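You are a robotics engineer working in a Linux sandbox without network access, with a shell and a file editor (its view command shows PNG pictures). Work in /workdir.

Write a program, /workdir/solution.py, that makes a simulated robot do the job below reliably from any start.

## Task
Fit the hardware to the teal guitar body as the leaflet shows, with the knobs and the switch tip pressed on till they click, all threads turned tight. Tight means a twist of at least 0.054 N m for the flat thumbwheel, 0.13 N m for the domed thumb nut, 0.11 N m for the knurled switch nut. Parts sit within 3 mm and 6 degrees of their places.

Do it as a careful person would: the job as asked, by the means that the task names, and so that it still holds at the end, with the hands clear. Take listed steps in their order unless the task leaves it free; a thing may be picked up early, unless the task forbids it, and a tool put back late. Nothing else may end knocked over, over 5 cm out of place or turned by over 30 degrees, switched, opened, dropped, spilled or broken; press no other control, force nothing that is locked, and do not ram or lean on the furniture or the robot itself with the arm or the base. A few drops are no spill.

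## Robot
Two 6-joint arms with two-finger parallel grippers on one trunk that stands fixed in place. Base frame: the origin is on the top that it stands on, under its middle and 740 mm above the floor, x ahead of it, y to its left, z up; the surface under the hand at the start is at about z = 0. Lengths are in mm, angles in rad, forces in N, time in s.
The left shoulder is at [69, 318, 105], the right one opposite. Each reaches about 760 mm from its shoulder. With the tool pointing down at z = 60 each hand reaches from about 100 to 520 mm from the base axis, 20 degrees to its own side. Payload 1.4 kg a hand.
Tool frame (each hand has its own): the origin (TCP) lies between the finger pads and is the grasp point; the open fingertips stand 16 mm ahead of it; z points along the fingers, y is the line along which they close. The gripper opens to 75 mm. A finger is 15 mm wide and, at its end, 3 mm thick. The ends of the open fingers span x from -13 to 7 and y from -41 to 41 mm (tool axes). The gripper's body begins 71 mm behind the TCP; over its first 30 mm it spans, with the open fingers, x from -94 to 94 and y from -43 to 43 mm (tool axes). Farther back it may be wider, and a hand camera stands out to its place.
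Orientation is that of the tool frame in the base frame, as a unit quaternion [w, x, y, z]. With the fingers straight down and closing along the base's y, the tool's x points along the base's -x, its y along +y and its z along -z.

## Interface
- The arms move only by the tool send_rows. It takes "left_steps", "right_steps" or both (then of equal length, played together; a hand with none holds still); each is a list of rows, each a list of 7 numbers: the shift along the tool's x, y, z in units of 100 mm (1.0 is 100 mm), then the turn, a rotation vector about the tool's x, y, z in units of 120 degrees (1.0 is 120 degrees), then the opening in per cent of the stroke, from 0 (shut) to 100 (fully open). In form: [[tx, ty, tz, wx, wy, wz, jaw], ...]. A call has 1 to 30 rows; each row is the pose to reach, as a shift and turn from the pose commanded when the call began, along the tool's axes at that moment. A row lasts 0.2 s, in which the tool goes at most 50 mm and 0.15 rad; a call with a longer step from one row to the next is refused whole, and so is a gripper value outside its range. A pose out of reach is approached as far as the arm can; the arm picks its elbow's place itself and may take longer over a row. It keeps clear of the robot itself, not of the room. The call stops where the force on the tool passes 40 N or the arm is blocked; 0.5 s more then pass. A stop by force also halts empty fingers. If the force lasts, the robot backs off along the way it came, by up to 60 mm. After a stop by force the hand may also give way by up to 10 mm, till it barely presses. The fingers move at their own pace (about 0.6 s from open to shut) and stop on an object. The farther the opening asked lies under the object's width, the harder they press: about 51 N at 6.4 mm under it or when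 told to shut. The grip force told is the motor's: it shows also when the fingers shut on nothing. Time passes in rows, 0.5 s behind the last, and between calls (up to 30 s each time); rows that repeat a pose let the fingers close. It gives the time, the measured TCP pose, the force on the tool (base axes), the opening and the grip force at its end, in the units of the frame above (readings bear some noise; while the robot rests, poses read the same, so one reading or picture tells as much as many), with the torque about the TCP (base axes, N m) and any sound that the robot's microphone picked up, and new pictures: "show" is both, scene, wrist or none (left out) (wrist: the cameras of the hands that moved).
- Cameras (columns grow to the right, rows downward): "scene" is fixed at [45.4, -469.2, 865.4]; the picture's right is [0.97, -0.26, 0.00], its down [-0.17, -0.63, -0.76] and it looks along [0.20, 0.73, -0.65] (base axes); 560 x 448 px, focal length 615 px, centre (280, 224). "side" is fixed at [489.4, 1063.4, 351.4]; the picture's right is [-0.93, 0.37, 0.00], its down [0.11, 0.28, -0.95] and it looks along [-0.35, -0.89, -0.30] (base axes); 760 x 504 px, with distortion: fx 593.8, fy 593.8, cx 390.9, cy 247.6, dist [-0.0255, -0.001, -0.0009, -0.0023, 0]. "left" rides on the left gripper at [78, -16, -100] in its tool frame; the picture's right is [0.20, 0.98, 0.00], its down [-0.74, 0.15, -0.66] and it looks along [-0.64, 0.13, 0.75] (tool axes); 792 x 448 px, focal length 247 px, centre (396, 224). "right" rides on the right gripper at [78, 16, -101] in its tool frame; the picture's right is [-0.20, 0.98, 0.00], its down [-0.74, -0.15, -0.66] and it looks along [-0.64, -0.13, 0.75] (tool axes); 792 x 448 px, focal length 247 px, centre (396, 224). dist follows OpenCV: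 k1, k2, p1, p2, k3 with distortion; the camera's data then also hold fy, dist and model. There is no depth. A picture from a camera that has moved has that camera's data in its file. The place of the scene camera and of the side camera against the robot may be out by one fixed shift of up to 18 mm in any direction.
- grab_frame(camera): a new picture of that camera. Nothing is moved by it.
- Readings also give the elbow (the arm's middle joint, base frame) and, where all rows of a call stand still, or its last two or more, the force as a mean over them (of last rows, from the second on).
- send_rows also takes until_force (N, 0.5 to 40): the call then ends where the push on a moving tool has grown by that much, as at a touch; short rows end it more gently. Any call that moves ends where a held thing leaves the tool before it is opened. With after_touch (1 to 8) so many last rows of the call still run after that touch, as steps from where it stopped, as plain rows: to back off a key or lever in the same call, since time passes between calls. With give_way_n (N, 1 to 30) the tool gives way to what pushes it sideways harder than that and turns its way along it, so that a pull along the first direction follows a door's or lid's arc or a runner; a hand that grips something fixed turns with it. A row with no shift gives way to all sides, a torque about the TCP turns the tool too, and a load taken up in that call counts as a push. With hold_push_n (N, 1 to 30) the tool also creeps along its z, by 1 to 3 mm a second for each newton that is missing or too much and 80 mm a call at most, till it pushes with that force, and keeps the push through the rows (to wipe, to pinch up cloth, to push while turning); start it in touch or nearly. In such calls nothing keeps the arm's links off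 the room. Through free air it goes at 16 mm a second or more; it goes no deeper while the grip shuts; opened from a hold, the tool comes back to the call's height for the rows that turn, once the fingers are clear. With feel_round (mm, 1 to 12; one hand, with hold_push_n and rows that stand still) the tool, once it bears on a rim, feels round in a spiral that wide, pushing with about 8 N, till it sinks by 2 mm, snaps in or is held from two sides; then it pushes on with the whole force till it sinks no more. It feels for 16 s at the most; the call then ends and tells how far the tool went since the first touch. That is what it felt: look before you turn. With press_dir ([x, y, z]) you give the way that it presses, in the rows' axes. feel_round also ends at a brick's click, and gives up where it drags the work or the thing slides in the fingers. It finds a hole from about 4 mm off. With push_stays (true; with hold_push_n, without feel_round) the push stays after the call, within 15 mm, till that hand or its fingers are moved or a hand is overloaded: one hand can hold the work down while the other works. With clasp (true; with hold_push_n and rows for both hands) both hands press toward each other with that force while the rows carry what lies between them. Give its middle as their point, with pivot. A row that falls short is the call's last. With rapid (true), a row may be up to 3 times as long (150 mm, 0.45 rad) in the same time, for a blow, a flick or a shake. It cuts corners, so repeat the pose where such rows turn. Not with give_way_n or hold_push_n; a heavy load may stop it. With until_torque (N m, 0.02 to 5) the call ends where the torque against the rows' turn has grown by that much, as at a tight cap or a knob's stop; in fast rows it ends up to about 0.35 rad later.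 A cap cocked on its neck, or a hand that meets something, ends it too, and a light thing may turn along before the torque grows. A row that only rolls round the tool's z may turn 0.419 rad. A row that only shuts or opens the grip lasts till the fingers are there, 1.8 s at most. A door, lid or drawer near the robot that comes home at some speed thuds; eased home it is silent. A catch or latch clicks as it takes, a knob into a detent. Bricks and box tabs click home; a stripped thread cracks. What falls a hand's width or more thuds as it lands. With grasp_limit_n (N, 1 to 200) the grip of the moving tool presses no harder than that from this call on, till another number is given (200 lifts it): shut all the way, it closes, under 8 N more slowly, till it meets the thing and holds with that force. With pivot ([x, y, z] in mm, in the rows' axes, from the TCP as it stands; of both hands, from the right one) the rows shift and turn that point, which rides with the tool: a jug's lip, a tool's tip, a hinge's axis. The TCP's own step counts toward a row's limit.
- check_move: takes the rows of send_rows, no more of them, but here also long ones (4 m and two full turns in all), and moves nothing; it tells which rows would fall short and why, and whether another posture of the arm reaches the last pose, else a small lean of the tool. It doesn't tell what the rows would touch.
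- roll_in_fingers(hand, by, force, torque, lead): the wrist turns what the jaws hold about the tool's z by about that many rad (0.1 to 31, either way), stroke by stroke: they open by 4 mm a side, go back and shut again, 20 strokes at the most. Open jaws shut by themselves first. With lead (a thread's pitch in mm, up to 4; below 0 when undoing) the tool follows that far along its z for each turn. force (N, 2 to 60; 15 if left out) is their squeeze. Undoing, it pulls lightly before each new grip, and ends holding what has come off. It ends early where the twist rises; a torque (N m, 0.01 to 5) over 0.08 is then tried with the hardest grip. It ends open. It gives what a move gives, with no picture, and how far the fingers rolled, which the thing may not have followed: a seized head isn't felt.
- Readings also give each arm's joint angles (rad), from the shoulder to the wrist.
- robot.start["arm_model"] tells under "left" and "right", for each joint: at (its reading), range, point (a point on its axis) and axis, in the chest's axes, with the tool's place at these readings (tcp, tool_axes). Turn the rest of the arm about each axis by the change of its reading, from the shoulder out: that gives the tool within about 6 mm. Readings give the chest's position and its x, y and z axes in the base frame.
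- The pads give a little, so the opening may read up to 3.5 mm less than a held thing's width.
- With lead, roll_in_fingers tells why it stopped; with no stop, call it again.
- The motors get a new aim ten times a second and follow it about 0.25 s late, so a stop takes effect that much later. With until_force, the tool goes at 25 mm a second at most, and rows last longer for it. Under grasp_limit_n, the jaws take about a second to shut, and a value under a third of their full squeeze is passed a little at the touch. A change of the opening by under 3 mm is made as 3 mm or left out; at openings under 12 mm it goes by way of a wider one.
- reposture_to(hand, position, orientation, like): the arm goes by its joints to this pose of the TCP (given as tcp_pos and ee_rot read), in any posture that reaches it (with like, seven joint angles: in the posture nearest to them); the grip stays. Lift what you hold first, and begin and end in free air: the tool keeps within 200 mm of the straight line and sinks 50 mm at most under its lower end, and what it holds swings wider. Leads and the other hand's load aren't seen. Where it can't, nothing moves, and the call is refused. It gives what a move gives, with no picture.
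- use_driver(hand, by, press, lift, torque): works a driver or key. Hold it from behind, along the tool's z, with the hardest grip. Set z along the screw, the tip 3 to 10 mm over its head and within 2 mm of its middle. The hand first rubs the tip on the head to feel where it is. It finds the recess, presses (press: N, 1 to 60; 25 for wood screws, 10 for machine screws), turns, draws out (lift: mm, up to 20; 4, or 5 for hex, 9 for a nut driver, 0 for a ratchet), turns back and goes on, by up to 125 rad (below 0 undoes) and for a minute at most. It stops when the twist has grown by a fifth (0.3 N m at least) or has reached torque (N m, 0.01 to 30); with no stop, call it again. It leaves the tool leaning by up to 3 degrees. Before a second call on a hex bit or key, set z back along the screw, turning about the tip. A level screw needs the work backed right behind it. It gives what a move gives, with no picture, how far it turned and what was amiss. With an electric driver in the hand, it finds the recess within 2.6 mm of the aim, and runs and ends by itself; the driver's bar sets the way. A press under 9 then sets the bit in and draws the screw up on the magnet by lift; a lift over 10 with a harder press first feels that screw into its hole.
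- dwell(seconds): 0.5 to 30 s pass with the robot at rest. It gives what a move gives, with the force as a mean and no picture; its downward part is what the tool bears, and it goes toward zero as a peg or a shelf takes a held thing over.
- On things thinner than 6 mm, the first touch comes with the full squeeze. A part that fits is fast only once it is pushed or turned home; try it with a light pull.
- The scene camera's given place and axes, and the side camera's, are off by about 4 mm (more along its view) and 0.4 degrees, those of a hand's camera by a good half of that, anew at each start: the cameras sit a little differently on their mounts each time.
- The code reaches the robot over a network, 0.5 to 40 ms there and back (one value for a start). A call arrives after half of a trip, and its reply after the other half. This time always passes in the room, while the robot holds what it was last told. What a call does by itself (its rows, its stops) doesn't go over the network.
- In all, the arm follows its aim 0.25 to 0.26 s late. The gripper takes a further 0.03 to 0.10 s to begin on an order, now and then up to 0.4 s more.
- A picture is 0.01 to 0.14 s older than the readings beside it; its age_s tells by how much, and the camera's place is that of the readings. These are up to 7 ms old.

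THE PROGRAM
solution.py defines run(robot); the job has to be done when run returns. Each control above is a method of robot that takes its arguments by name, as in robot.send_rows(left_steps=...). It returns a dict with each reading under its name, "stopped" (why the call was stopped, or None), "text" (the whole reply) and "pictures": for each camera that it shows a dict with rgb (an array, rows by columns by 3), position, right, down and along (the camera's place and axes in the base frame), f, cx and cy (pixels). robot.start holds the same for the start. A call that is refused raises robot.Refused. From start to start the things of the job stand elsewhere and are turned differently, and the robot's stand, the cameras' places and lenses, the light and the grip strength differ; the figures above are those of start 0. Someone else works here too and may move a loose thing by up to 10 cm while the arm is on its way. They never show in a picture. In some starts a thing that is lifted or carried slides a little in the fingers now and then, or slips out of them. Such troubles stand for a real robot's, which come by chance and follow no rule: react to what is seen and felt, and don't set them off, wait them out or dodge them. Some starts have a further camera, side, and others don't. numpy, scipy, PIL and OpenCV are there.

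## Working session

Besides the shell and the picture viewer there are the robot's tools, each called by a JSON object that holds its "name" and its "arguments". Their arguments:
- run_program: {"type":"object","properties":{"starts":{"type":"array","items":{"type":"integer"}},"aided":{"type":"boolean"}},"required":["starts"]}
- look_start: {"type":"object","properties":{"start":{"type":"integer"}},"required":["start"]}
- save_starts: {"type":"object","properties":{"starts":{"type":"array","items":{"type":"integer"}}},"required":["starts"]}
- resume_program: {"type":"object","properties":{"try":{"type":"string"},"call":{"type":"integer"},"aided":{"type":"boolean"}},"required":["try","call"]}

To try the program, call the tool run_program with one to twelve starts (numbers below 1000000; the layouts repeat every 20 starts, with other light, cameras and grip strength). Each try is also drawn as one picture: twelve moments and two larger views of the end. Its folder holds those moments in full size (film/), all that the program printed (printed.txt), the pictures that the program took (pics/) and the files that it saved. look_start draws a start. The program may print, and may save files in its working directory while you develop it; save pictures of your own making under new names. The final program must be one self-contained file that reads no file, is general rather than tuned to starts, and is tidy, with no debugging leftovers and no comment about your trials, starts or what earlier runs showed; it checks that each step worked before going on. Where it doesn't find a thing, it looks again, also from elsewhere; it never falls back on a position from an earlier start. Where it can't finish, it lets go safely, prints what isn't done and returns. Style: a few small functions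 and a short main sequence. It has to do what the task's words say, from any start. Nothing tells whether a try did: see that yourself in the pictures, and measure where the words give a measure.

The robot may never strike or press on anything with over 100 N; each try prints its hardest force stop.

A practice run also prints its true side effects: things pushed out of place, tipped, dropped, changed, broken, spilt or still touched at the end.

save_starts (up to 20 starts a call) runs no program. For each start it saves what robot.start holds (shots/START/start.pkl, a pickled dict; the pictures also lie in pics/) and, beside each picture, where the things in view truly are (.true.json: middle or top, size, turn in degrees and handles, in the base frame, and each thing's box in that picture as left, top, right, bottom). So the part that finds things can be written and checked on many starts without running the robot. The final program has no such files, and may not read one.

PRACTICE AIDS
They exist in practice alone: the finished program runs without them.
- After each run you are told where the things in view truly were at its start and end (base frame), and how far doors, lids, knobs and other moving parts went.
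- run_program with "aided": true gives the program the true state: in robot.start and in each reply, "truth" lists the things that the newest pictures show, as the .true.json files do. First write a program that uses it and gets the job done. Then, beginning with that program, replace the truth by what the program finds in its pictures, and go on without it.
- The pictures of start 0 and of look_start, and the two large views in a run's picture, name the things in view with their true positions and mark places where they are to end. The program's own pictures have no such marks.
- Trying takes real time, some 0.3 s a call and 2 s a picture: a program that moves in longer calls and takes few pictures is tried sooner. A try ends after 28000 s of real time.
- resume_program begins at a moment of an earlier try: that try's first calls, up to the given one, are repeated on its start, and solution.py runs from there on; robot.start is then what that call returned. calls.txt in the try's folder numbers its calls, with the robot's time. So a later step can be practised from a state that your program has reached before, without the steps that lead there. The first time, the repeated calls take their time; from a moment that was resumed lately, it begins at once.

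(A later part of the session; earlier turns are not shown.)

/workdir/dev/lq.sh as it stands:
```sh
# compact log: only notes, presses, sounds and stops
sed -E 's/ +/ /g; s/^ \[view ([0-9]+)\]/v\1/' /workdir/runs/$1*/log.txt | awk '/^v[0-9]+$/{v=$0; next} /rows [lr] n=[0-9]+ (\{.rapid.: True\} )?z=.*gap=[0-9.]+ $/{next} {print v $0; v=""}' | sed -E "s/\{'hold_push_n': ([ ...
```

```bash
cd /workdir/runs; for r in 043_*; do echo == $r; grep -E "KNOCK|ROUND|LOST|TROUBLE|Trace|Error" $r/log.txt | sed 's/array//; s/covered //; s/thumb //; s/  */ /g; s/ROUND .* views/ R/; s/the commanded pose.*//' | cut -c1-120; done
```

```text
== 043_start104
KNOCK gold pickup
TROUBLE the left hand stopped in row 3 (left hand): the held thing left the tool; 
 R 43 47 seen (0, ([300.67, 230.16]), 0.93) truth [('cream pickup ring', [365.0, 208.0, 4.0], 0), ('gold pickup', [292.0
 R 50 54 seen (90, ([266.54, 201.13]), 0.91) truth [('open black pickup', [138.0, 200.0, 13.0], 0), ('cream pickup ring'
 R 57 61 seen (90, ([132.51, 29.58]), 0.94) truth [('gold pickup', [126.0, 30.0, 19.0], 90)]
 R 64 68 seen (0, ([129.78, -60.57]), 0.89) truth [('gold pickup', [126.0, -63.0, 13.0], 0)]
TROUBLE the left hand stopped in row 2 (left hand): the held thing left the tool; 
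 R 79 83 seen (0, ([147.41, 201.22]), 0.8) truth [('open black pickup', [139.0, 199.0, 13.0], 0)]
TROUBLE the black pickup slid in the fingers
TROUBLE the right hand stopped in row 1 (right hand): the held thing left the tool; 
 R 89 93 seen (0, ([151.19, 3.34]), 0.82) truth [('open black pickup', [145.0, 2.0, 13.0], 0)]
KNOCK bridge
TROUBLE the left hand stopped in row 4 (left hand): the held thing left the tool; 
 R 197 201 seen (90, ([360.12, 309.04]), 0.9) truth [('saddle bridge', [351.0, 310.0, 7.0], 90)]
 R 204 208 seen (0, ([328.36, 321.9 ]), 0.95) truth [('saddle bridge', [317.0, 322.0, 7.0], 0)]
KNOCK switch tip
 R 220 224 seen (90, ([200.1 , 159.74]), 0.9) truth []
 R 228 232 seen (0, ([ 183.34, -138.32]), 0.91) truth []
KNOCK domed nut
 R 264 268 seen (180, ([200.6 , 141.38]), 0.75) truth [('domed nut', [193.0, 141.0, 7.0], 180)]
 R 271 275 seen None truth [('domed nut', [212.0, 145.0, 9.0], 90)]
 R 294 298 seen (90, ([220.8 , 146.55]), 0.5) truth [('domed nut', [212.0, 145.0, 9.0], 90)]
TROUBLE the domed nut is no longer where it was
 R 301 305 seen (0, ([223. , 167.27]), 0.79) truth [('domed nut', [214.0, 168.0, 7.0], 0)]
TROUBLE the domed nut came off
 R 319 323 seen (180, ([373.96, 28.46]), 0.9) truth [('domed nut', [304.0, 53.0, 63.0], 0), ('domed thumb nut', [368.0, 
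TROUBLE the domed nut is not on its place
 R 329 333 seen (180, ([373.31, 30.88]), 0.9) truth [('domed nut', [305.0, 53.0, 63.0], 0), ('domed thumb nut', [368.0, 
TROUBLE the fingers do not get round the domed nut
RESULT domed nut LOST the fingers do not get round the domed nut
KNOCK orange knob
 R 345 349 seen (0, ([218.19, 304.82]), 0.94) truth [('black knob', [198.0, 368.0, 8.0], 0), ('orange knob', [209.0, 303
TROUBLE the left hand stopped in row 1 (left hand): the force on the tool passed its limit at 40 N (the readings are fro
 R 352 356 seen (90, ([206.23, 166.5 ]), 0.93) truth [('orange knob', [198.0, 167.0, 12.0], 90)]
 R 359 363 seen (0, ([224.95, 166.38]), 0.95) truth [('orange knob', [217.0, 166.0, 8.0], 0)]
KNOCK black knob
 R 383 387 seen (180, ([244.3 , 174.07]), 0.91) truth []
TROUBLE the robot is in the way of its left hand
TROUBLE the robot is in the way of its left hand
TROUBLE the robot is in the way of its left hand
TROUBLE the robot is in the way of its left hand
RESULT black knob LOST the robot is in the way of its left hand
TROUBLE the robot is in the way of its left hand
TROUBLE the robot is in the way of its left hand
TROUBLE the robot is in the way of its left hand
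TROUBLE the robot is in the way of its left hand
== 043_start112
KNOCK gold pickup
 R 67 71 seen (0, ([215.38, 217.01]), 0.64) truth [('open black pickup', [150.0, 45.0, 13.0], 0), ('gold pickup', [230.0
TROUBLE the gold pickup is no longer where it was
 R 74 78 seen (90, ([231.58, 78.05]), 0.94) truth [('open black pickup', [150.0, 45.0, 13.0], 0), ('gold pickup', [245.0
 R 81 85 seen (180, ([ 114.01, -114.26]), 0.96) truth [('gold pickup', [127.0, -114.0, 13.0], 180)]
 R 88 92 seen (180, ([133.43, -93.45]), 0.96) truth [('gold pickup', [147.0, -93.0, 13.0], 180)]
 R 95 99 seen (180, ([ 130.94, -101.59]), 0.96) truth [('gold pickup', [143.0, -101.0, 13.0], 180)]
 R 102 106 seen (180, ([128.07, -98.39]), 0.96) truth []
TROUBLE the gold pickup is not ready to be taken
 R 109 113 seen (180, ([129.78, -98.27]), 0.96) truth []
 R 116 120 seen (180, ([ 132.97, -100.14]), 0.96) truth [('gold pickup', [146.0, -100.0, 13.0], 180)]
 R 123 127 seen (180, ([ 128.75, -101.92]), 0.96) truth [('gold pickup', [141.0, -101.0, 13.0], 180)]
 R 130 134 seen (180, ([ 131.16, -101.81]), 0.96) truth []
TROUBLE the gold pickup is not ready to be taken
TROUBLE the right hand stopped in row 1 (right hand): the held thing left the tool; 
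 R 137 141 seen (180, ([ 132.2 , -111.14]), 0.96) truth [('gold pickup', [145.0, -111.0, 13.0], 180)]
 R 144 148 seen (180, ([129.87, -98.15]), 0.96) truth [('gold pickup', [143.0, -99.0, 13.0], 180)]
 R 151 155 seen (180, ([131.04, -97.47]), 0.96) truth []
 R 158 162 seen (180, ([131.09, -96.15]), 0.96) truth [('gold pickup', [143.0, -96.0, 13.0], 180)]
 R 165 169 seen (180, ([128.91, -98.17]), 0.96) truth [('gold pickup', [142.0, -98.0, 13.0], 180)]
TROUBLE the gold pickup is not ready to be taken
RESULT gold pickup LOST the gold pickup is not ready to be taken
TROUBLE the washer slid in the fingers
KNOCK bridge
TROUBLE the left hand stopped in row 9 (left hand): the arm was blocked (forearm on something outside); 
TROUBLE the left hand stopped in row 9 (left hand): the arm was blocked (forearm on something outside); 
 R 280 284 seen (0, ([268.85, 162.67]), 0.83) truth [('saddle bridge', [281.0, 161.0, 7.0], 0)]
KNOCK switch tip
 R 313 317 seen (0, ([171.7 , -49.48]), 0.8) truth []
TROUBLE the switch tip is no longer where it was
 R 322 326 seen (90, ([118.21, 103.2 ]), 0.9) truth []
 R 329 333 seen (90, ([191.99, 42.23]), 0.9) truth []
TROUBLE the robot is in the way of its right hand
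 R 338 342 seen (0, ([179.74, 42. ]), 0.89) truth []
KNOCK domed nut
 R 379 383 seen (180, ([123.84, 115.26]), 0.71) truth []
 R 387 391 seen (180, ([193.84, 46.49]), 0.89) truth []
TROUBLE the robot is in the way of its right hand
 R 394 398 seen (180, ([194.04, 40.14]), 0.88) truth []
 R 401 405 seen (180, ([193.77, 38.91]), 0.9) truth []
 R 408 412 seen (180, ([193.38, 39.13]), 0.89) truth []
 R 416 420 seen (180, ([193.3 , 41.83]), 0.9) truth []
 R 423 427 seen (180, ([192.15, 42.25]), 0.9) truth []
TROUBLE the domed nut is not ready to be taken
 R 430 434 seen (180, ([191.46, 39.89]), 0.89) truth []
 R 437 441 seen (180, ([192.5 , 39.93]), 0.89) truth []
 R 444 448 seen (180, ([192.9 , 37.59]), 0.9) truth []
 R 451 455 seen (180, ([195.55, 40.98]), 0.9) truth []
TROUBLE the domed nut is not ready to be taken
TROUBLE the robot is in the way of its right hand
RESULT domed nut LOST the robot is in the way of its right hand
 R 458 462 seen (180, ([191.51, 40.26]), 0.88) truth []
KNOCK orange knob
 R 473 477 seen (90, ([163.05, 135.76]), 0.94) truth []
 R 481 485 seen (180, ([161.64, 129.43]), 0.96) truth []
 R 491 495 seen (180, ([162.26, 128.83]), 0.94) truth []
TROUBLE the fingers do not get round the orange knob
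 R 498 502 seen (90, ([160.03, 129.08]), 0.91) truth []
 R 505 509 seen (180, ([159.19, 128.74]), 0.96) truth []
 R 512 516 seen (90, ([160.9 , 131.57]), 0.91) truth []
 R 519 523 seen (180, ([160.19, 130.59]), 0.95) truth []
TROUBLE the orange knob is not ready to be taken
 R 526 530 seen (90, ([162.32, 128.92]), 0.92) truth []
 R 533 537 seen (180, ([168.27, 130.88]), 0.96) truth []
 R 540 544 seen (90, ([155.14, 131.25]), 0.92) truth []
 R 547 551 seen (180, ([160.31, 133.73]), 0.95) truth []
TROUBLE the orange knob is not ready to be taken
TROUBLE the left hand stopped in row 1 (left hand): the held thing left the tool; 
RESULT orange knob LOST the left hand stopped in row 1 (left hand): the held thing left the tool; 
 R 554 558 seen (180, ([144.44, 102.07]), 0.96) truth []
KNOCK black knob
 R 573 577 seen (90, ([226.93, 164.48]), 0.87) truth []
 R 580 584 seen (90, ([210.89, 160.97]), 0.89) truth []
 R 587 591 seen (180, ([226.29, 162.51]), 0.92) truth []
TROUBLE the robot is in the way of its left hand
TROUBLE the robot is in the way of its left hand
TROUBLE the robot is in the way of its left hand
TROUBLE the robot is in the way of its left hand
RESULT black knob LOST the robot is in the way of its left hand
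TROUBLE the robot is in the way of its left hand
TROUBLE the robot is in the way of its left hand
TROUBLE the robot is in the way of its left hand
TROUBLE the robot is in the way of its left hand
TROUBLE the robot is in the way of its left hand
TROUBLE the robot is in the way of its left hand
== 043_start116
KNOCK gold pickup
 R 44 48 seen (0, ([110.84, 101.75]), 0.91) truth [('gold pickup', [112.0, 103.0, 13.0], 0)]
TROUBLE still upright
 R 51 55 seen (90, ([298.09, 298.53]), 0.89) truth [('open black pickup', [218.0, 329.0, 13.0], 0), ('cream pickup ring'
 R 58 62 seen (180, ([111.7 , 103.49]), 0.97) truth [('gold pickup', [113.0, 105.0, 13.0], 180)]
 R 65 69 seen (90, ([302.29, 302.76]), 0.91) truth [('open black pickup', [218.0, 329.0, 13.0], 0), ('cream pickup ring'
 R 72 76 seen (180, ([103.53, 91.71]), 0.96) truth []
 R 79 83 seen (90, ([300.51, 302.39]), 0.87) truth [('open black pickup', [218.0, 329.0, 13.0], 0), ('cream pickup ring'
TROUBLE the gold pickup is not ready to be taken
 R 86 90 seen (0, ([109.54, 103.82]), 0.91) truth [('gold pickup', [110.0, 106.0, 13.0], 0)]
 R 111 115 seen (0, ([152.03, -0.88]), 0.96) truth [('cream switch washer', [154.0, 0.0, 2.0], 0)]
TROUBLE the fingers missed the washer
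KNOCK bridge
TROUBLE the robot is in the way of its left hand
 R 206 210 seen (90, ([267.15, 287.28]), 0.83) truth [('saddle bridge', [269.0, 289.0, 7.0], 90)]
 R 213 217 seen (0, ([348.42, 378.2 ]), 0.94) truth [('saddle bridge', [347.0, 380.0, 7.0], 0)]
KNOCK switch tip
 R 229 233 seen (90, ([265.15, 300.56]), 0.93) truth []
 R 236 240 seen (90, ([151.3 , -1.59]), 0.92) truth []
 R 243 247 seen (90, ([167.25, -53.55]), 0.93) truth []
 R 250 254 seen (0, ([143.9 , -63.05]), 0.9) truth []
KNOCK domed nut
 R 286 290 seen None truth [('domed nut', [263.0, 321.0, 9.0], 127)]
 R 309 313 seen (0, ([262.97, 319.22]), 0.53) truth [('domed nut', [263.0, 321.0, 9.0], 127)]
TROUBLE the domed nut is no longer where it was
TROUBLE the domed nut slid in the fingers
 R 318 322 seen None truth [('domed nut', [148.0, 122.0, 9.0], 127)]
TROUBLE the domed nut is no longer where it was
 R 324 328 seen (0, ([190.64, 497.01]), 0.58) truth []
TROUBLE the domed nut is no longer where it was
RESULT domed nut LOST the domed nut is no longer where it was
KNOCK orange knob
 R 343 347 seen (180, ([239.62, 428.06]), 0.96) truth [('black knob', [187.0, 503.0, 8.0], 0), ('black knob', [264.0, 49
 R 351 355 seen (90, ([135.88, 107.81]), 0.87) truth [('orange knob', [235.0, 91.0, 52.0], 0), ('orange knob', [136.0, 1
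 R 358 362 seen (90, ([150.56, 1.67]), 0.91) truth [('orange knob', [235.0, 91.0, 52.0], 0), ('orange knob', [152.0, 2.0
 R 365 369 seen (180, ([175.23, 121.21]), 0.96) truth []
 R 372 376 seen (90, ([199.48, 448.28]), 0.89) truth [('black knob', [187.0, 503.0, 8.0], 0), ('black knob', [264.0, 493
TROUBLE the orange knob is not ready to be taken
 R 379 383 seen (180, ([197.55, 447.68]), 0.96) truth [('black knob', [187.0, 503.0, 8.0], 0), ('black knob', [264.0, 49
 R 387 391 seen (180, ([224.48, 439.16]), 0.97) truth []
 R 394 398 seen (90, ([198.37, 447.57]), 0.88) truth [('black knob', [187.0, 503.0, 8.0], 0), ('black knob', [264.0, 493
 R 401 405 seen (180, ([199.23, 447.48]), 0.96) truth []
TROUBLE the orange knob is not ready to be taken
 R 409 413 seen (90, ([198.24, 448.14]), 0.89) truth [('black knob', [187.0, 503.0, 8.0], 0), ('black knob', [264.0, 493
 R 416 420 seen (180, ([197.83, 449.47]), 0.96) truth [('black knob', [187.0, 503.0, 8.0], 0), ('black knob', [264.0, 49
 R 423 427 seen (90, ([200.42, 451.19]), 0.89) truth [('black knob', [187.0, 503.0, 8.0], 0), ('black knob', [264.0, 493
 R 430 434 seen (180, ([202.18, 448.62]), 0.96) truth []
TROUBLE the orange knob is not ready to be taken
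TROUBLE the robot is in the way of its left hand
RESULT orange knob LOST the robot is in the way of its left hand
KNOCK black knob
 R 452 456 seen (180, ([204.05, 406.68]), 0.92) truth []
 R 459 463 seen (180, ([198.21, 451.84]), 0.94) truth [('black knob', [198.0, 451.0, 8.0], 180)]
 R 467 471 seen (180, ([198.48, 452.1 ]), 0.94) truth []
TROUBLE the robot is in the way of its left hand
TROUBLE the robot is in the way of its left hand
TROUBLE the robot is in the way of its left hand
TROUBLE the robot is in the way of its left hand
RESULT black knob LOST the robot is in the way of its left hand
TROUBLE the robot is in the way of its left hand
TROUBLE the robot is in the way of its left hand
TROUBLE the robot is in the way of its left hand
== 043_start133
 R 32 36 seen (0, ([385.78, 457.64]), 0.92) truth [('jack plate', [356.0, 470.0, 9.0], 0)]
TROUBLE the jack plate is no longer where it was
KNOCK gold pickup
 R 47 51 seen (90, ([172.51, -15.18]), 0.93) truth [('gold pickup', [169.0, -8.0, 19.0], 90)]
 R 54 58 seen (0, ([249.54, 304.8 ]), 0.9) truth [('open black pickup', [148.0, 227.0, 13.0], 0), ('gold pickup', [229.0
 R 161 165 seen (0, ([625.86, 448.64]), 0.95) truth [('tailpiece', [592.0, 473.0, 7.0], 0)]
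TROUBLE the tailpiece is no longer where it was
KNOCK bridge
 R 179 183 seen (0, ([376.62, 417.91]), 0.96) truth [('saddle bridge', [349.0, 430.0, 7.0], 0)]
TROUBLE still upright
 R 186 190 seen (90, ([281.13, 287.12]), 0.83) truth [('saddle bridge', [261.0, 295.0, 7.0], 90)]
 R 193 197 seen (0, ([147.25, 39.59]), 0.88) truth [('saddle bridge', [138.0, 46.0, 7.0], 0)]
KNOCK switch tip
 R 208 212 seen (90, ([146.66, 129.74]), 0.94) truth []
 R 215 219 seen (90, ([151.29, 1.9 ]), 0.91) truth []
 R 222 226 seen (90, ([150.1 , 0.85]), 0.89) truth []
 R 229 233 seen (90, ([149.34, 0.31]), 0.9) truth []
 R 236 240 seen (90, ([151.59, 3.11]), 0.9) truth []
TROUBLE the switch tip is not ready to be taken
 R 243 247 seen (90, ([150.26, 2.73]), 0.89) truth []
 R 250 254 seen (90, ([151.09, 1.91]), 0.89) truth []
 R 257 261 seen (90, ([149.52, 2.49]), 0.92) truth []
 R 264 268 seen (90, ([149.46, -0.01]), 0.92) truth []
TROUBLE the switch tip is not ready to be taken
 R 271 275 seen (90, ([150.83, -59.54]), 0.93) truth []
 R 278 282 seen (0, ([143.64, -63.23]), 0.9) truth []
KNOCK domed nut
 R 314 318 seen (0, ([132.59, 121.77]), 0.77) truth [('domed nut', [119.0, 125.0, 7.0], 180)]
TROUBLE still upright
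 R 322 326 seen (180, ([155. , 130.32]), 0.89) truth [('domed nut', [141.0, 135.0, 7.0], 180)]
 R 330 334 seen (180, ([156.47, 126.79]), 0.91) truth [('domed nut', [143.0, 131.0, 7.0], 180)]
 R 338 342 seen (180, ([156.52, 126.75]), 0.93) truth [('domed nut', [142.0, 132.0, 7.0], 180)]
 R 346 350 seen (180, ([160.11, 127.04]), 0.93) truth [('domed nut', [145.0, 132.0, 7.0], 180)]
 R 354 358 seen None truth [('domed nut', [129.0, 130.0, 9.0], 90)]
TROUBLE the domed nut is not ready to be taken
 R 378 382 seen None truth [('domed nut', [132.0, 121.0, 9.0], 90)]
TROUBLE the fingers missed the domed nut
 R 384 388 seen None truth []
TROUBLE the domed nut is no longer where it was
 R 390 394 seen None truth []
TROUBLE the domed nut is no longer where it was
RESULT domed nut LOST the domed nut is no longer where it was
KNOCK orange knob
TROUBLE the robot is in the way of its left hand
TROUBLE the robot is in the way of its left hand
TROUBLE the robot is in the way of its left hand
TROUBLE the robot is in the way of its left hand
TROUBLE the robot is in the way of its left hand
TROUBLE the robot is in the way of its left hand
RESULT orange knob LOST the robot is in the way of its left hand
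TROUBLE the robot is in the way of its left hand
TROUBLE the robot is in the way of its left hand
TROUBLE the robot is in the way of its left hand
TROUBLE the robot is in the way of its left hand
RESULT black knob LOST the robot is in the way of its left hand
KNOCK black knob
TROUBLE the robot is in the way of its left hand
TROUBLE the robot is in the way of its left hand
TROUBLE the robot is in the way of its left hand
TROUBLE the robot is in the way of its left hand
TROUBLE the robot is in the way of its left hand
TROUBLE the robot is in the way of its left hand
RESULT black knob LOST the robot is in the way of its left hand
TROUBLE the robot is in the way of its left hand
TROUBLE the robot is in the way of its left hand
TROUBLE the robot is in the way of its left hand
```

```bash
cd /workdir; ls; wc -l src/*
```

```text
dev
pics
runs
shots
solution.py
solution_clean_v1.py
src
src_lowcarry
src_v3
src_v4
src_v5
src_v6
src_v7
src_v8
start0
view
   94 src/10_geometry.py
  203 src/20_shapes.py
  186 src/30_vision.py
  263 src/40_arm.py
   98 src/50_body.py
  111 src/60_parts.py
  318 src/70_fetch.py
  218 src/80_fit.py
  120 src/90_main.py
 1611 total
```

```bash
cd /workdir; cat src/10_geometry.py src/20_shapes.py
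```

```text
"""Fit the hardware to the teal guitar body, in the order of the leaflet.

Everything is measured with the hand cameras, by fitting the outlines of known
shapes to the edges in a picture. Lengths are in mm and angles in degrees.
"""
import contextlib
import functools
import itertools
import re
from dataclasses import dataclass, field

import cv2
import numpy as np
from scipy import fft

inv, norm, rad = np.linalg.inv, np.linalg.norm, np.radians


class Trouble(Exception):
    """A step did not work out."""


class Lost(Exception):
    """The job cannot be finished."""


# ------------------------------------------------------------------ poses

def twist(x):
    """The pose for a shift and a rotation vector (rad)."""
    pose = np.eye(4)
    pose[:3, :3], pose[:3, 3] = cv2.Rodrigues(np.array(x[3:], float))[0], x[:3]
    return pose


def untwist(pose):
    return np.r_[pose[:3, 3], cv2.Rodrigues(np.ascontiguousarray(pose[:3, :3]))[0].ravel()]


def shift(x=0.0, y=0.0, z=0.0):
    return twist([x, y, z, 0, 0, 0])


def turn(degrees, axis=(0, 0, 1)):
    return twist([0, 0, 0, *rad(degrees) * np.array(axis, float)])


def apply(pose, points):
    return np.asarray(points) @ pose[:3, :3].T + pose[:3, 3]


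def bearing(vector):
    return np.degrees(np.arctan2(vector[1], vector[0]))


def tilt(pose):
    """The angle between a pose's z axis and the vertical."""
    return np.degrees(np.arccos(min(1.0, abs(pose[2, 2]))))


def spread(x, y, z, lean, yaw):
    """Standard deviations of a pose."""
    return np.r_[x, y, z, rad([lean, lean, yaw])]


def span(reach, step=0.5):
    return np.arange(-reach, reach + step / 2, step)


def upright(pose):
    return shift(*pose[:3, 3]) @ turn(bearing(pose[:3, 0]))


def leant(degrees):
    """A hand's pose, tipped back toward its camera."""
    return turn(-degrees, (0, 1, 0))


def pointed(hand, way, degrees):
    """A hand's pose, leant about the fingertips so that they point a way."""
    heading = rad(bearing(way))
    return shift(*hand[:3, 3]) @ turn(degrees, (np.sin(heading), -np.cos(heading), 0)) @ shift(*-hand[:3, 3]) @ hand


def poised(hand, height):
    """A hand's pose, raised a little and then drawn back along its fingers."""
    return shift(z=6) @ hand @ shift(z=height - 6)


def line(start, end, step, angle):
    """Poses from one to another, in even steps no longer than so many mm and rad."""
    move = untwist(inv(start) @ end)
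    count = int(max(norm(move[:3]) / step, norm(move[3:]) / angle)) + 1
    return [start @ twist(move * k / count) for k in range(1, count + 1)]


# ------------------------------------------------------------------ shapes
# A shape is a list of convex point sets: solids, and flat marks such as holes.
# A part stands on its origin, with its long side along x.

def disc(radius, z, x=0.0, y=0.0):
    angle = rad(np.arange(0, 360, 12))
    return np.c_[x + radius * np.cos(angle), y + radius * np.sin(angle), np.full(30, z)]


def plate(length, width, z, corner=0.0, x=0.0, y=0.0):
    angle = rad(np.arange(7.5, 360, 15))
    rim = np.c_[np.cos(angle), np.sin(angle)]
    rim = np.sign(rim) * [length / 2 - corner, width / 2 - corner] + corner * rim / rim.max()
    return np.c_[rim + [x, y], np.full(24, z)]


def lathe(profile, x=0.0, y=0.0):
    return np.vstack([disc(radius, z, x, y) for radius, z in profile])


def bar(length, width, foot, top, corner=0.0, bevel=0.0, x=0.0, y=0.0):
    return np.vstack([plate(length - 2 * cut, width - 2 * cut, z, max(corner - cut, 0), x, y)
                      for cut, z in ((0, foot), (0, top - bevel), (bevel, top))])


def peg(radius, foot, top, x, y):
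    return lathe([(radius, foot), (radius, top - 1), (radius - 0.8, top)], x, y)


# A hand's frame lies between the fingertips, with z up the fingers and x away from the camera.
TCP = shift(z=15) @ turn(180, (0, 1, 0))
FINGER_CUTS = [(-6.1, 5.6, -0.1, 3.1, 1.0), (-5.9, 24.7, 0.4, 5.8, 22.9), (-6.2, 76.7, 4.3, 28.8, 79.0)]
GRIPPER = [(x, y, z) for x, z in ((-94, 86), (0, 86), (38, 86), (76, 86), (94, 86), (0, 125), (44, 125), (44, 170), (44, 230))
           for y in span(45, 15)]


def fingers(gap):
    """The lower and upper halves of both fingers."""
    cuts = [np.array([[front, gap / 2 + inner, z], [front, gap / 2 + outer, z], [back, gap / 2 + inner, z]])
            for front, back, inner, outer, z in FINGER_CUTS]
    return [np.vstack(cuts[k:k + 2]) * [1, side, 1] for side in (1, -1) for k in (0, 1)]


def hand_points(gap):
    """Points along the edges of the fingers, and of the gripper's body behind them."""
    corners = np.reshape([(x, side * (gap / 2 + y), z) for side in (1, -1) for front, back, inner, outer, z in FINGER_CUTS
                          for x, y in ((front, inner), (front, outer), (back, inner))], (2, 3, 3, 3))
    edges = [corners[:, k] + share * (corners[:, k + 1] - corners[:, k]) for k in (0, 1) for share in (0, 0.33, 0.66)]
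    return np.vstack([np.reshape(edges, (-1, 3)), GRIPPER])


# The body's origin is on its top, in the middle of the cavity next to the bridge.
# Its edge is rounded off beyond the outline of the flat top.
BODY_HEIGHT, BODY_ROUNDING = 44.0, 5.0
BODY_OUTLINE = np.float32([
    (-80.2, 153.1), (-104.7, 140.2), (-122.5, 123.8), (-134.9, 104.3), (-141.8, 82.3), (-143, 59.6), (-138.5, 36.4),
    (-128.9, 11.4), (-98.7, -46.1), (-95.2, -56.5), (-93, -68.3), (-93.6, -81.4), (-98.2, -96.6), (-112, -129.9),
    (-116.1, -149.2), (-115.6, -165.1), (-111.4, -181.2), (-104.6, -193.7), (-95.2, -202.1), (-88.1, -203.8),
    (-79.3, -201.1), (-72, -193.7), (-65.9, -182.4), (-55.4, -156), (-49.7, -148.9), (-45.1, -146.6),
    (-37.5, -148.9), (-24.6, -160), (-13.7, -163.3), (-1.9, -163.4), (27.8, -159.9), (44.8, -161.2), (49.2, -162.4),
    (56.3, -174.2), (61.2, -187.7), (70.6, -227.5), (75.7, -239), (86.3, -248.2), (93.1, -250.3), (100.7, -248.7),
    (104.6, -245.4), (112.8, -234.5), (119.2, -214.9), (121.9, -190.8), (120.3, -167.5), (114.8, -144.4),
    (99.6, -104), (95.2, -86.4), (95, -71.2), (97.9, -56.8), (104.1, -40.6), (128.7, 7.4), (137.4, 29.7),
    (142.8, 51.2), (144.5, 71.9), (143, 91.4), (138.6, 105.5), (132.8, 111.9), (126.7, 113.2), (101.8, 107),
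    (90.1, 105.7), (76.6, 108.3), (63.3, 116), (52.1, 125.5), (32.9, 143.8), (22.4, 152), (11.9, 157.7),
    (-0.5, 161.6), (-24.5, 163.7), (-52.3, 160.9)])
LEAFLET_FOOT = shift(168, 335, -BODY_HEIGHT)
BRIDGE_CAVITY, NECK_CAVITY, JACK_CAVITY, SWITCH = (0, 0), (0, -76), (-78, -32), (72, -90)
POSTS, STUDS = [(-37, 46), (37, 46)], [(-41, 88), (41, 88)]
NECK_POTS, TAIL_POTS = [(-110, 26), (-80, 58)], [(-116, 84), (-82, 122)]
POTS = NECK_POTS + TAIL_POTS
CAVITIES = [plate(71.4, 39.4, 0, 0, *BRIDGE_CAVITY), plate(71.4, 39.4, 0, 0, *NECK_CAVITY),
            plate(19.4, 41.4, 0, 0, *JACK_CAVITY), plate(44, 45.2, 0, 0, 0, -135.7)]
PEGS = ([peg(1.9, 1.9, 22.7, *at) for at in POSTS] + [lathe([(5.1, 0), (5.1, 1.9)], *at) for at in POSTS]
        + [peg(2.9, 2, 11.8, *at) for at in POTS] + [lathe([(4.7, 0), (4.7, 2)], *at) for at in POTS]
        + [peg(2.8, 0, 21.6, *at) for at in STUDS] + [peg(5.7, 0, 11, *SWITCH), peg(1.8, 11, 26.4, *SWITCH)])


# Least and most brightness, warmth and greenness of a finish, against the bench round it.
GOLD, CHROME = ((-9, -9, 0.07), (9, 9, 9)), ((-1, -9, -9), (9, -0.02, 0.04))
BLACK, CREAM = ((-9, -9, -9), (-0.2, 0.12, 0.05)), ((0.15, -9, -9), (9, 0.07, 0.09))
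ORANGE, MIXED = ((-0.5, 0.3, -9), (9, 9, 9)), ((-9, -9, -9), (9, 9, 9))


@dataclass(eq=False)
class Kind:
    """A kind of part."""
    name: str
    size: tuple     # length, width and height
    finish: tuple
    solids: list    # the outlines that a camera can rely on
    marks: list     # holes and other flat outlines on them
    face: list      # its level outlines as seen from above, all at about one height
    grip: float = 0     # the height at which the fingertips hold it
    tipped: float = 0   # how far it has fallen over

    shape = property(lambda self: self.solids + self.marks)
    round = property(lambda self: self.size[0] == self.size[1])
    small = property(lambda self: self.size[0] < 40)

    def footprint(self, margin=0.0, z=0.0):
        length, width = np.add(self.size[:2], 2 * margin)
        return plate(length, width, z, width / 2 if self.round else max(margin, 0) + 2)

    def volume(self):
        return np.vstack([self.footprint(), self.footprint(0, self.size[2])])

    def on_edge(self):
        """Poses on an edge from which it topples: over an end if it is small, else over a side."""
        sideways = min(bearing(self.size[:0:-1]) + 14, 66)
        turns = [turn(angle, (0, 1, 0)) for angle in (70, -70)] if self.small else [turn(sideways, (1, 0, 0))]
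        return [shift(z=-apply(pose, self.volume())[:, 2].min()) @ pose for pose in turns]


def poles(z):
    return [disc(2.6, z, x, y) for x in range(-25, 26, 10) for y in (-9, 9)]


def holes(radius, z, apart):
    return [disc(radius, z, x) for x in (-apart / 2, apart / 2)]


def knob(name, finish):
    return Kind(name, (23.6, 23.6, 16), finish, [lathe([(11.8, 0), (11.8, 13), (11.4, 15)])], [disc(7.1, 16)],
                [disc(11.6, 15), disc(7.1, 15)])


BOBBINS = [bar(68, 18.6, 2.5, 25.3, 8.7, 0.5, 0, y) for y in (-9.2, 9.2)]
JACK = Kind('jack plate', (55, 28, 18), CHROME, [bar(55, 27.5, 12, 14.5, 12.3, 0.6), plate(54, 26.5, 14.5, 11.8)],
            [disc(3, 18)], [plate(55, 27.3, 14.3, 12.3), disc(3, 14.3)], grip=10)
GOLD_PICKUP = Kind('gold pickup', (70, 38, 26), GOLD, [bar(70, 37.8, 0, 25, 2.6, 1.5)], poles(25.3),
                   [plate(69, 37, 25, 2), *poles(25)], grip=14)
BLACK_PICKUP = Kind('black pickup', (70, 38, 26), BLACK, [bar(69.6, 37.6, 0, 2.5, 1.5), *BOBBINS], poles(25.7),
                    [plate(68, 37, 25.4, 8.7), *poles(25.4)], grip=14)
WASHER = Kind('washer', (34, 34, 4), CREAM, [lathe([(17.1, 0), (17.1, 4)])], [disc(6.2, 4)], [disc(17, 4), disc(6.2, 4)])
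WHEEL = Kind('thumbwheel', (21, 21, 6), GOLD, [lathe([(10.6, 0), (10.6, 5.2), (10, 5.8)])], [disc(2.2, 5.8), disc(10.3, 5.7)],
             [disc(10.5, 5.6), disc(2.1, 5.6)])
RING = Kind('ring', (90, 48, 8), CREAM, [bar(90, 47.8, 0, 7.6, 1.3)], [plate(71.5, 39.3, 7.6)],
            [plate(90, 48, 7.6, 1.3), plate(71.5, 39.3, 7.6)])
NUT = Kind('switch nut', (19.5, 19.5, 6), BLACK, [lathe([(9.7, 0), (9.7, 5.8)])], [], [disc(9.7, 3), disc(5.6, 3)])
TAILPIECE = Kind('tailpiece', (102, 18, 14), CHROME, [bar(102, 18, 11.5, 14, 7, 2.4)], holes(3.3, 14, 82),
                 [plate(101, 17, 13.5, 7), *holes(3.3, 13.5, 82)])
BRIDGE = Kind('bridge', (90, 14, 13), GOLD, [bar(90, 13.8, 0, 10, 6, 1)], holes(2.3, 10, 74),
              [plate(90, 14, 10, 6), *holes(2.3, 10, 74)])
TIP = Kind('switch tip', (10.4, 10.4, 16), CREAM, [lathe([(5.2, 0), (5.2, 13.2), (3.5, 16)])], [], [disc(5.2, 13)])
DOME = Kind('domed nut', (18, 18, 13), CHROME, [lathe([(9, 0), (9, 9.3)]), lathe([(9, 9.3), (8, 10.6), (5.5, 12), (0.5, 13)])],
            [], [disc(9, 9.5)])
ORANGE_KNOB, BLACK_KNOB = knob('orange knob', ORANGE), knob('black knob', BLACK)


def fallen(kind, degrees, solids=None, marks=(), finish=None):
    """The kind of thing that a part is when it has fallen over."""
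    solids, rest = solids or kind.solids, turn(-degrees, (0, 1, 0) if kind.small else (1, 0, 0))
    corners = apply(rest, np.vstack(solids))
    length, width, height = size = tuple(np.ceil(np.ptp(corners, axis=0) - 0.1))
    rest = shift(*-corners.min(0) - [length / 2, width / 2, 0]) @ rest
    solids, marks = ([apply(rest, points) for points in shape] for shape in (solids, marks))
    face = plate(length, width, height / 2 if kind.small and degrees < 180 else height, width / 2 if length == width else 2)
    return Kind(kind.name, size, finish or kind.finish, solids, marks, [face, *marks], 0 if kind.small else height / 2 - 1, degrees)


FALLEN = [fallen(JACK, 67, [*JACK.solids, bar(40.7, 18.7, 0, 12, 1)], finish=MIXED),
          fallen(GOLD_PICKUP, 90), fallen(GOLD_PICKUP, 180),
          fallen(BLACK_PICKUP, 90, finish=MIXED), fallen(BLACK_PICKUP, 180, finish=GOLD),
          fallen(TAILPIECE, 90, [bar(102, 18, 0, 14, 7, 2.4)]), fallen(BRIDGE, 90, [*BRIDGE.solids, bar(62, 7, 10, 13)]),
          *[fallen(kind, 90) for kind in (WHEEL, TIP, DOME, ORANGE_KNOB, BLACK_KNOB)], fallen(TIP, 180, marks=[disc(2, 0)]),
          fallen(DOME, 180, [lathe([(9, 0), (9, 1)]), disc(0.1, 13)], [disc(2.9, 0)], MIXED),
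          *[fallen(kind, 180, marks=[disc(3.1, 0)]) for kind in (ORANGE_KNOB, BLACK_KNOB)]]


@dataclass(eq=False)
class Step:
    """A part and its place on the body."""
    kind: Kind
    at: tuple
    entry: float        # the height of its foot where it meets its peg or rim
    seat: float         # and where it is home
    yaw: float = 0
    torque: float = 0   # N m that make its thread tight
    clicks: bool = False

    starts_on_top = property(lambda self: self.kind in (NUT, DOME))

    def pose(self, height):
        return shift(*self.at, height) @ turn(self.yaw)


LEAFLET = [Step(JACK, JACK_CAVITY, 0, -12.3, yaw=90), Step(GOLD_PICKUP, BRIDGE_CAVITY, 0, -12.5),
           Step(BLACK_PICKUP, NECK_CAVITY, 0, -12.5),
           Step(WASHER, SWITCH, 11, 0), *[Step(WHEEL, at, 22.7, 1.9, torque=0.054) for at in POSTS],
           *[Step(RING, at, 10, 0) for at in (BRIDGE_CAVITY, NECK_CAVITY)],
           Step(NUT, SWITCH, 11, 4, torque=0.11), Step(TAILPIECE, (0, 88), 21.6, 0), Step(BRIDGE, (0, 46), 22.7, 7.7),
           Step(TIP, SWITCH, 26.4, 15, clicks=True), *[Step(DOME, at, 21.6, 14, torque=0.13) for at in STUDS],
           *[Step(ORANGE_KNOB, at, 11.8, 1, clicks=True) for at in NECK_POTS],
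           *[Step(BLACK_KNOB, at, 11.8, 1, clicks=True) for at in TAIL_POTS]]
KINDS = list({step.kind: None for step in LEAFLET})


def rests_of(kind):
    """A kind of part, upright and in the other ways in which it can lie."""
    return [other for other in KINDS + FALLEN if other.name == kind.name]
```

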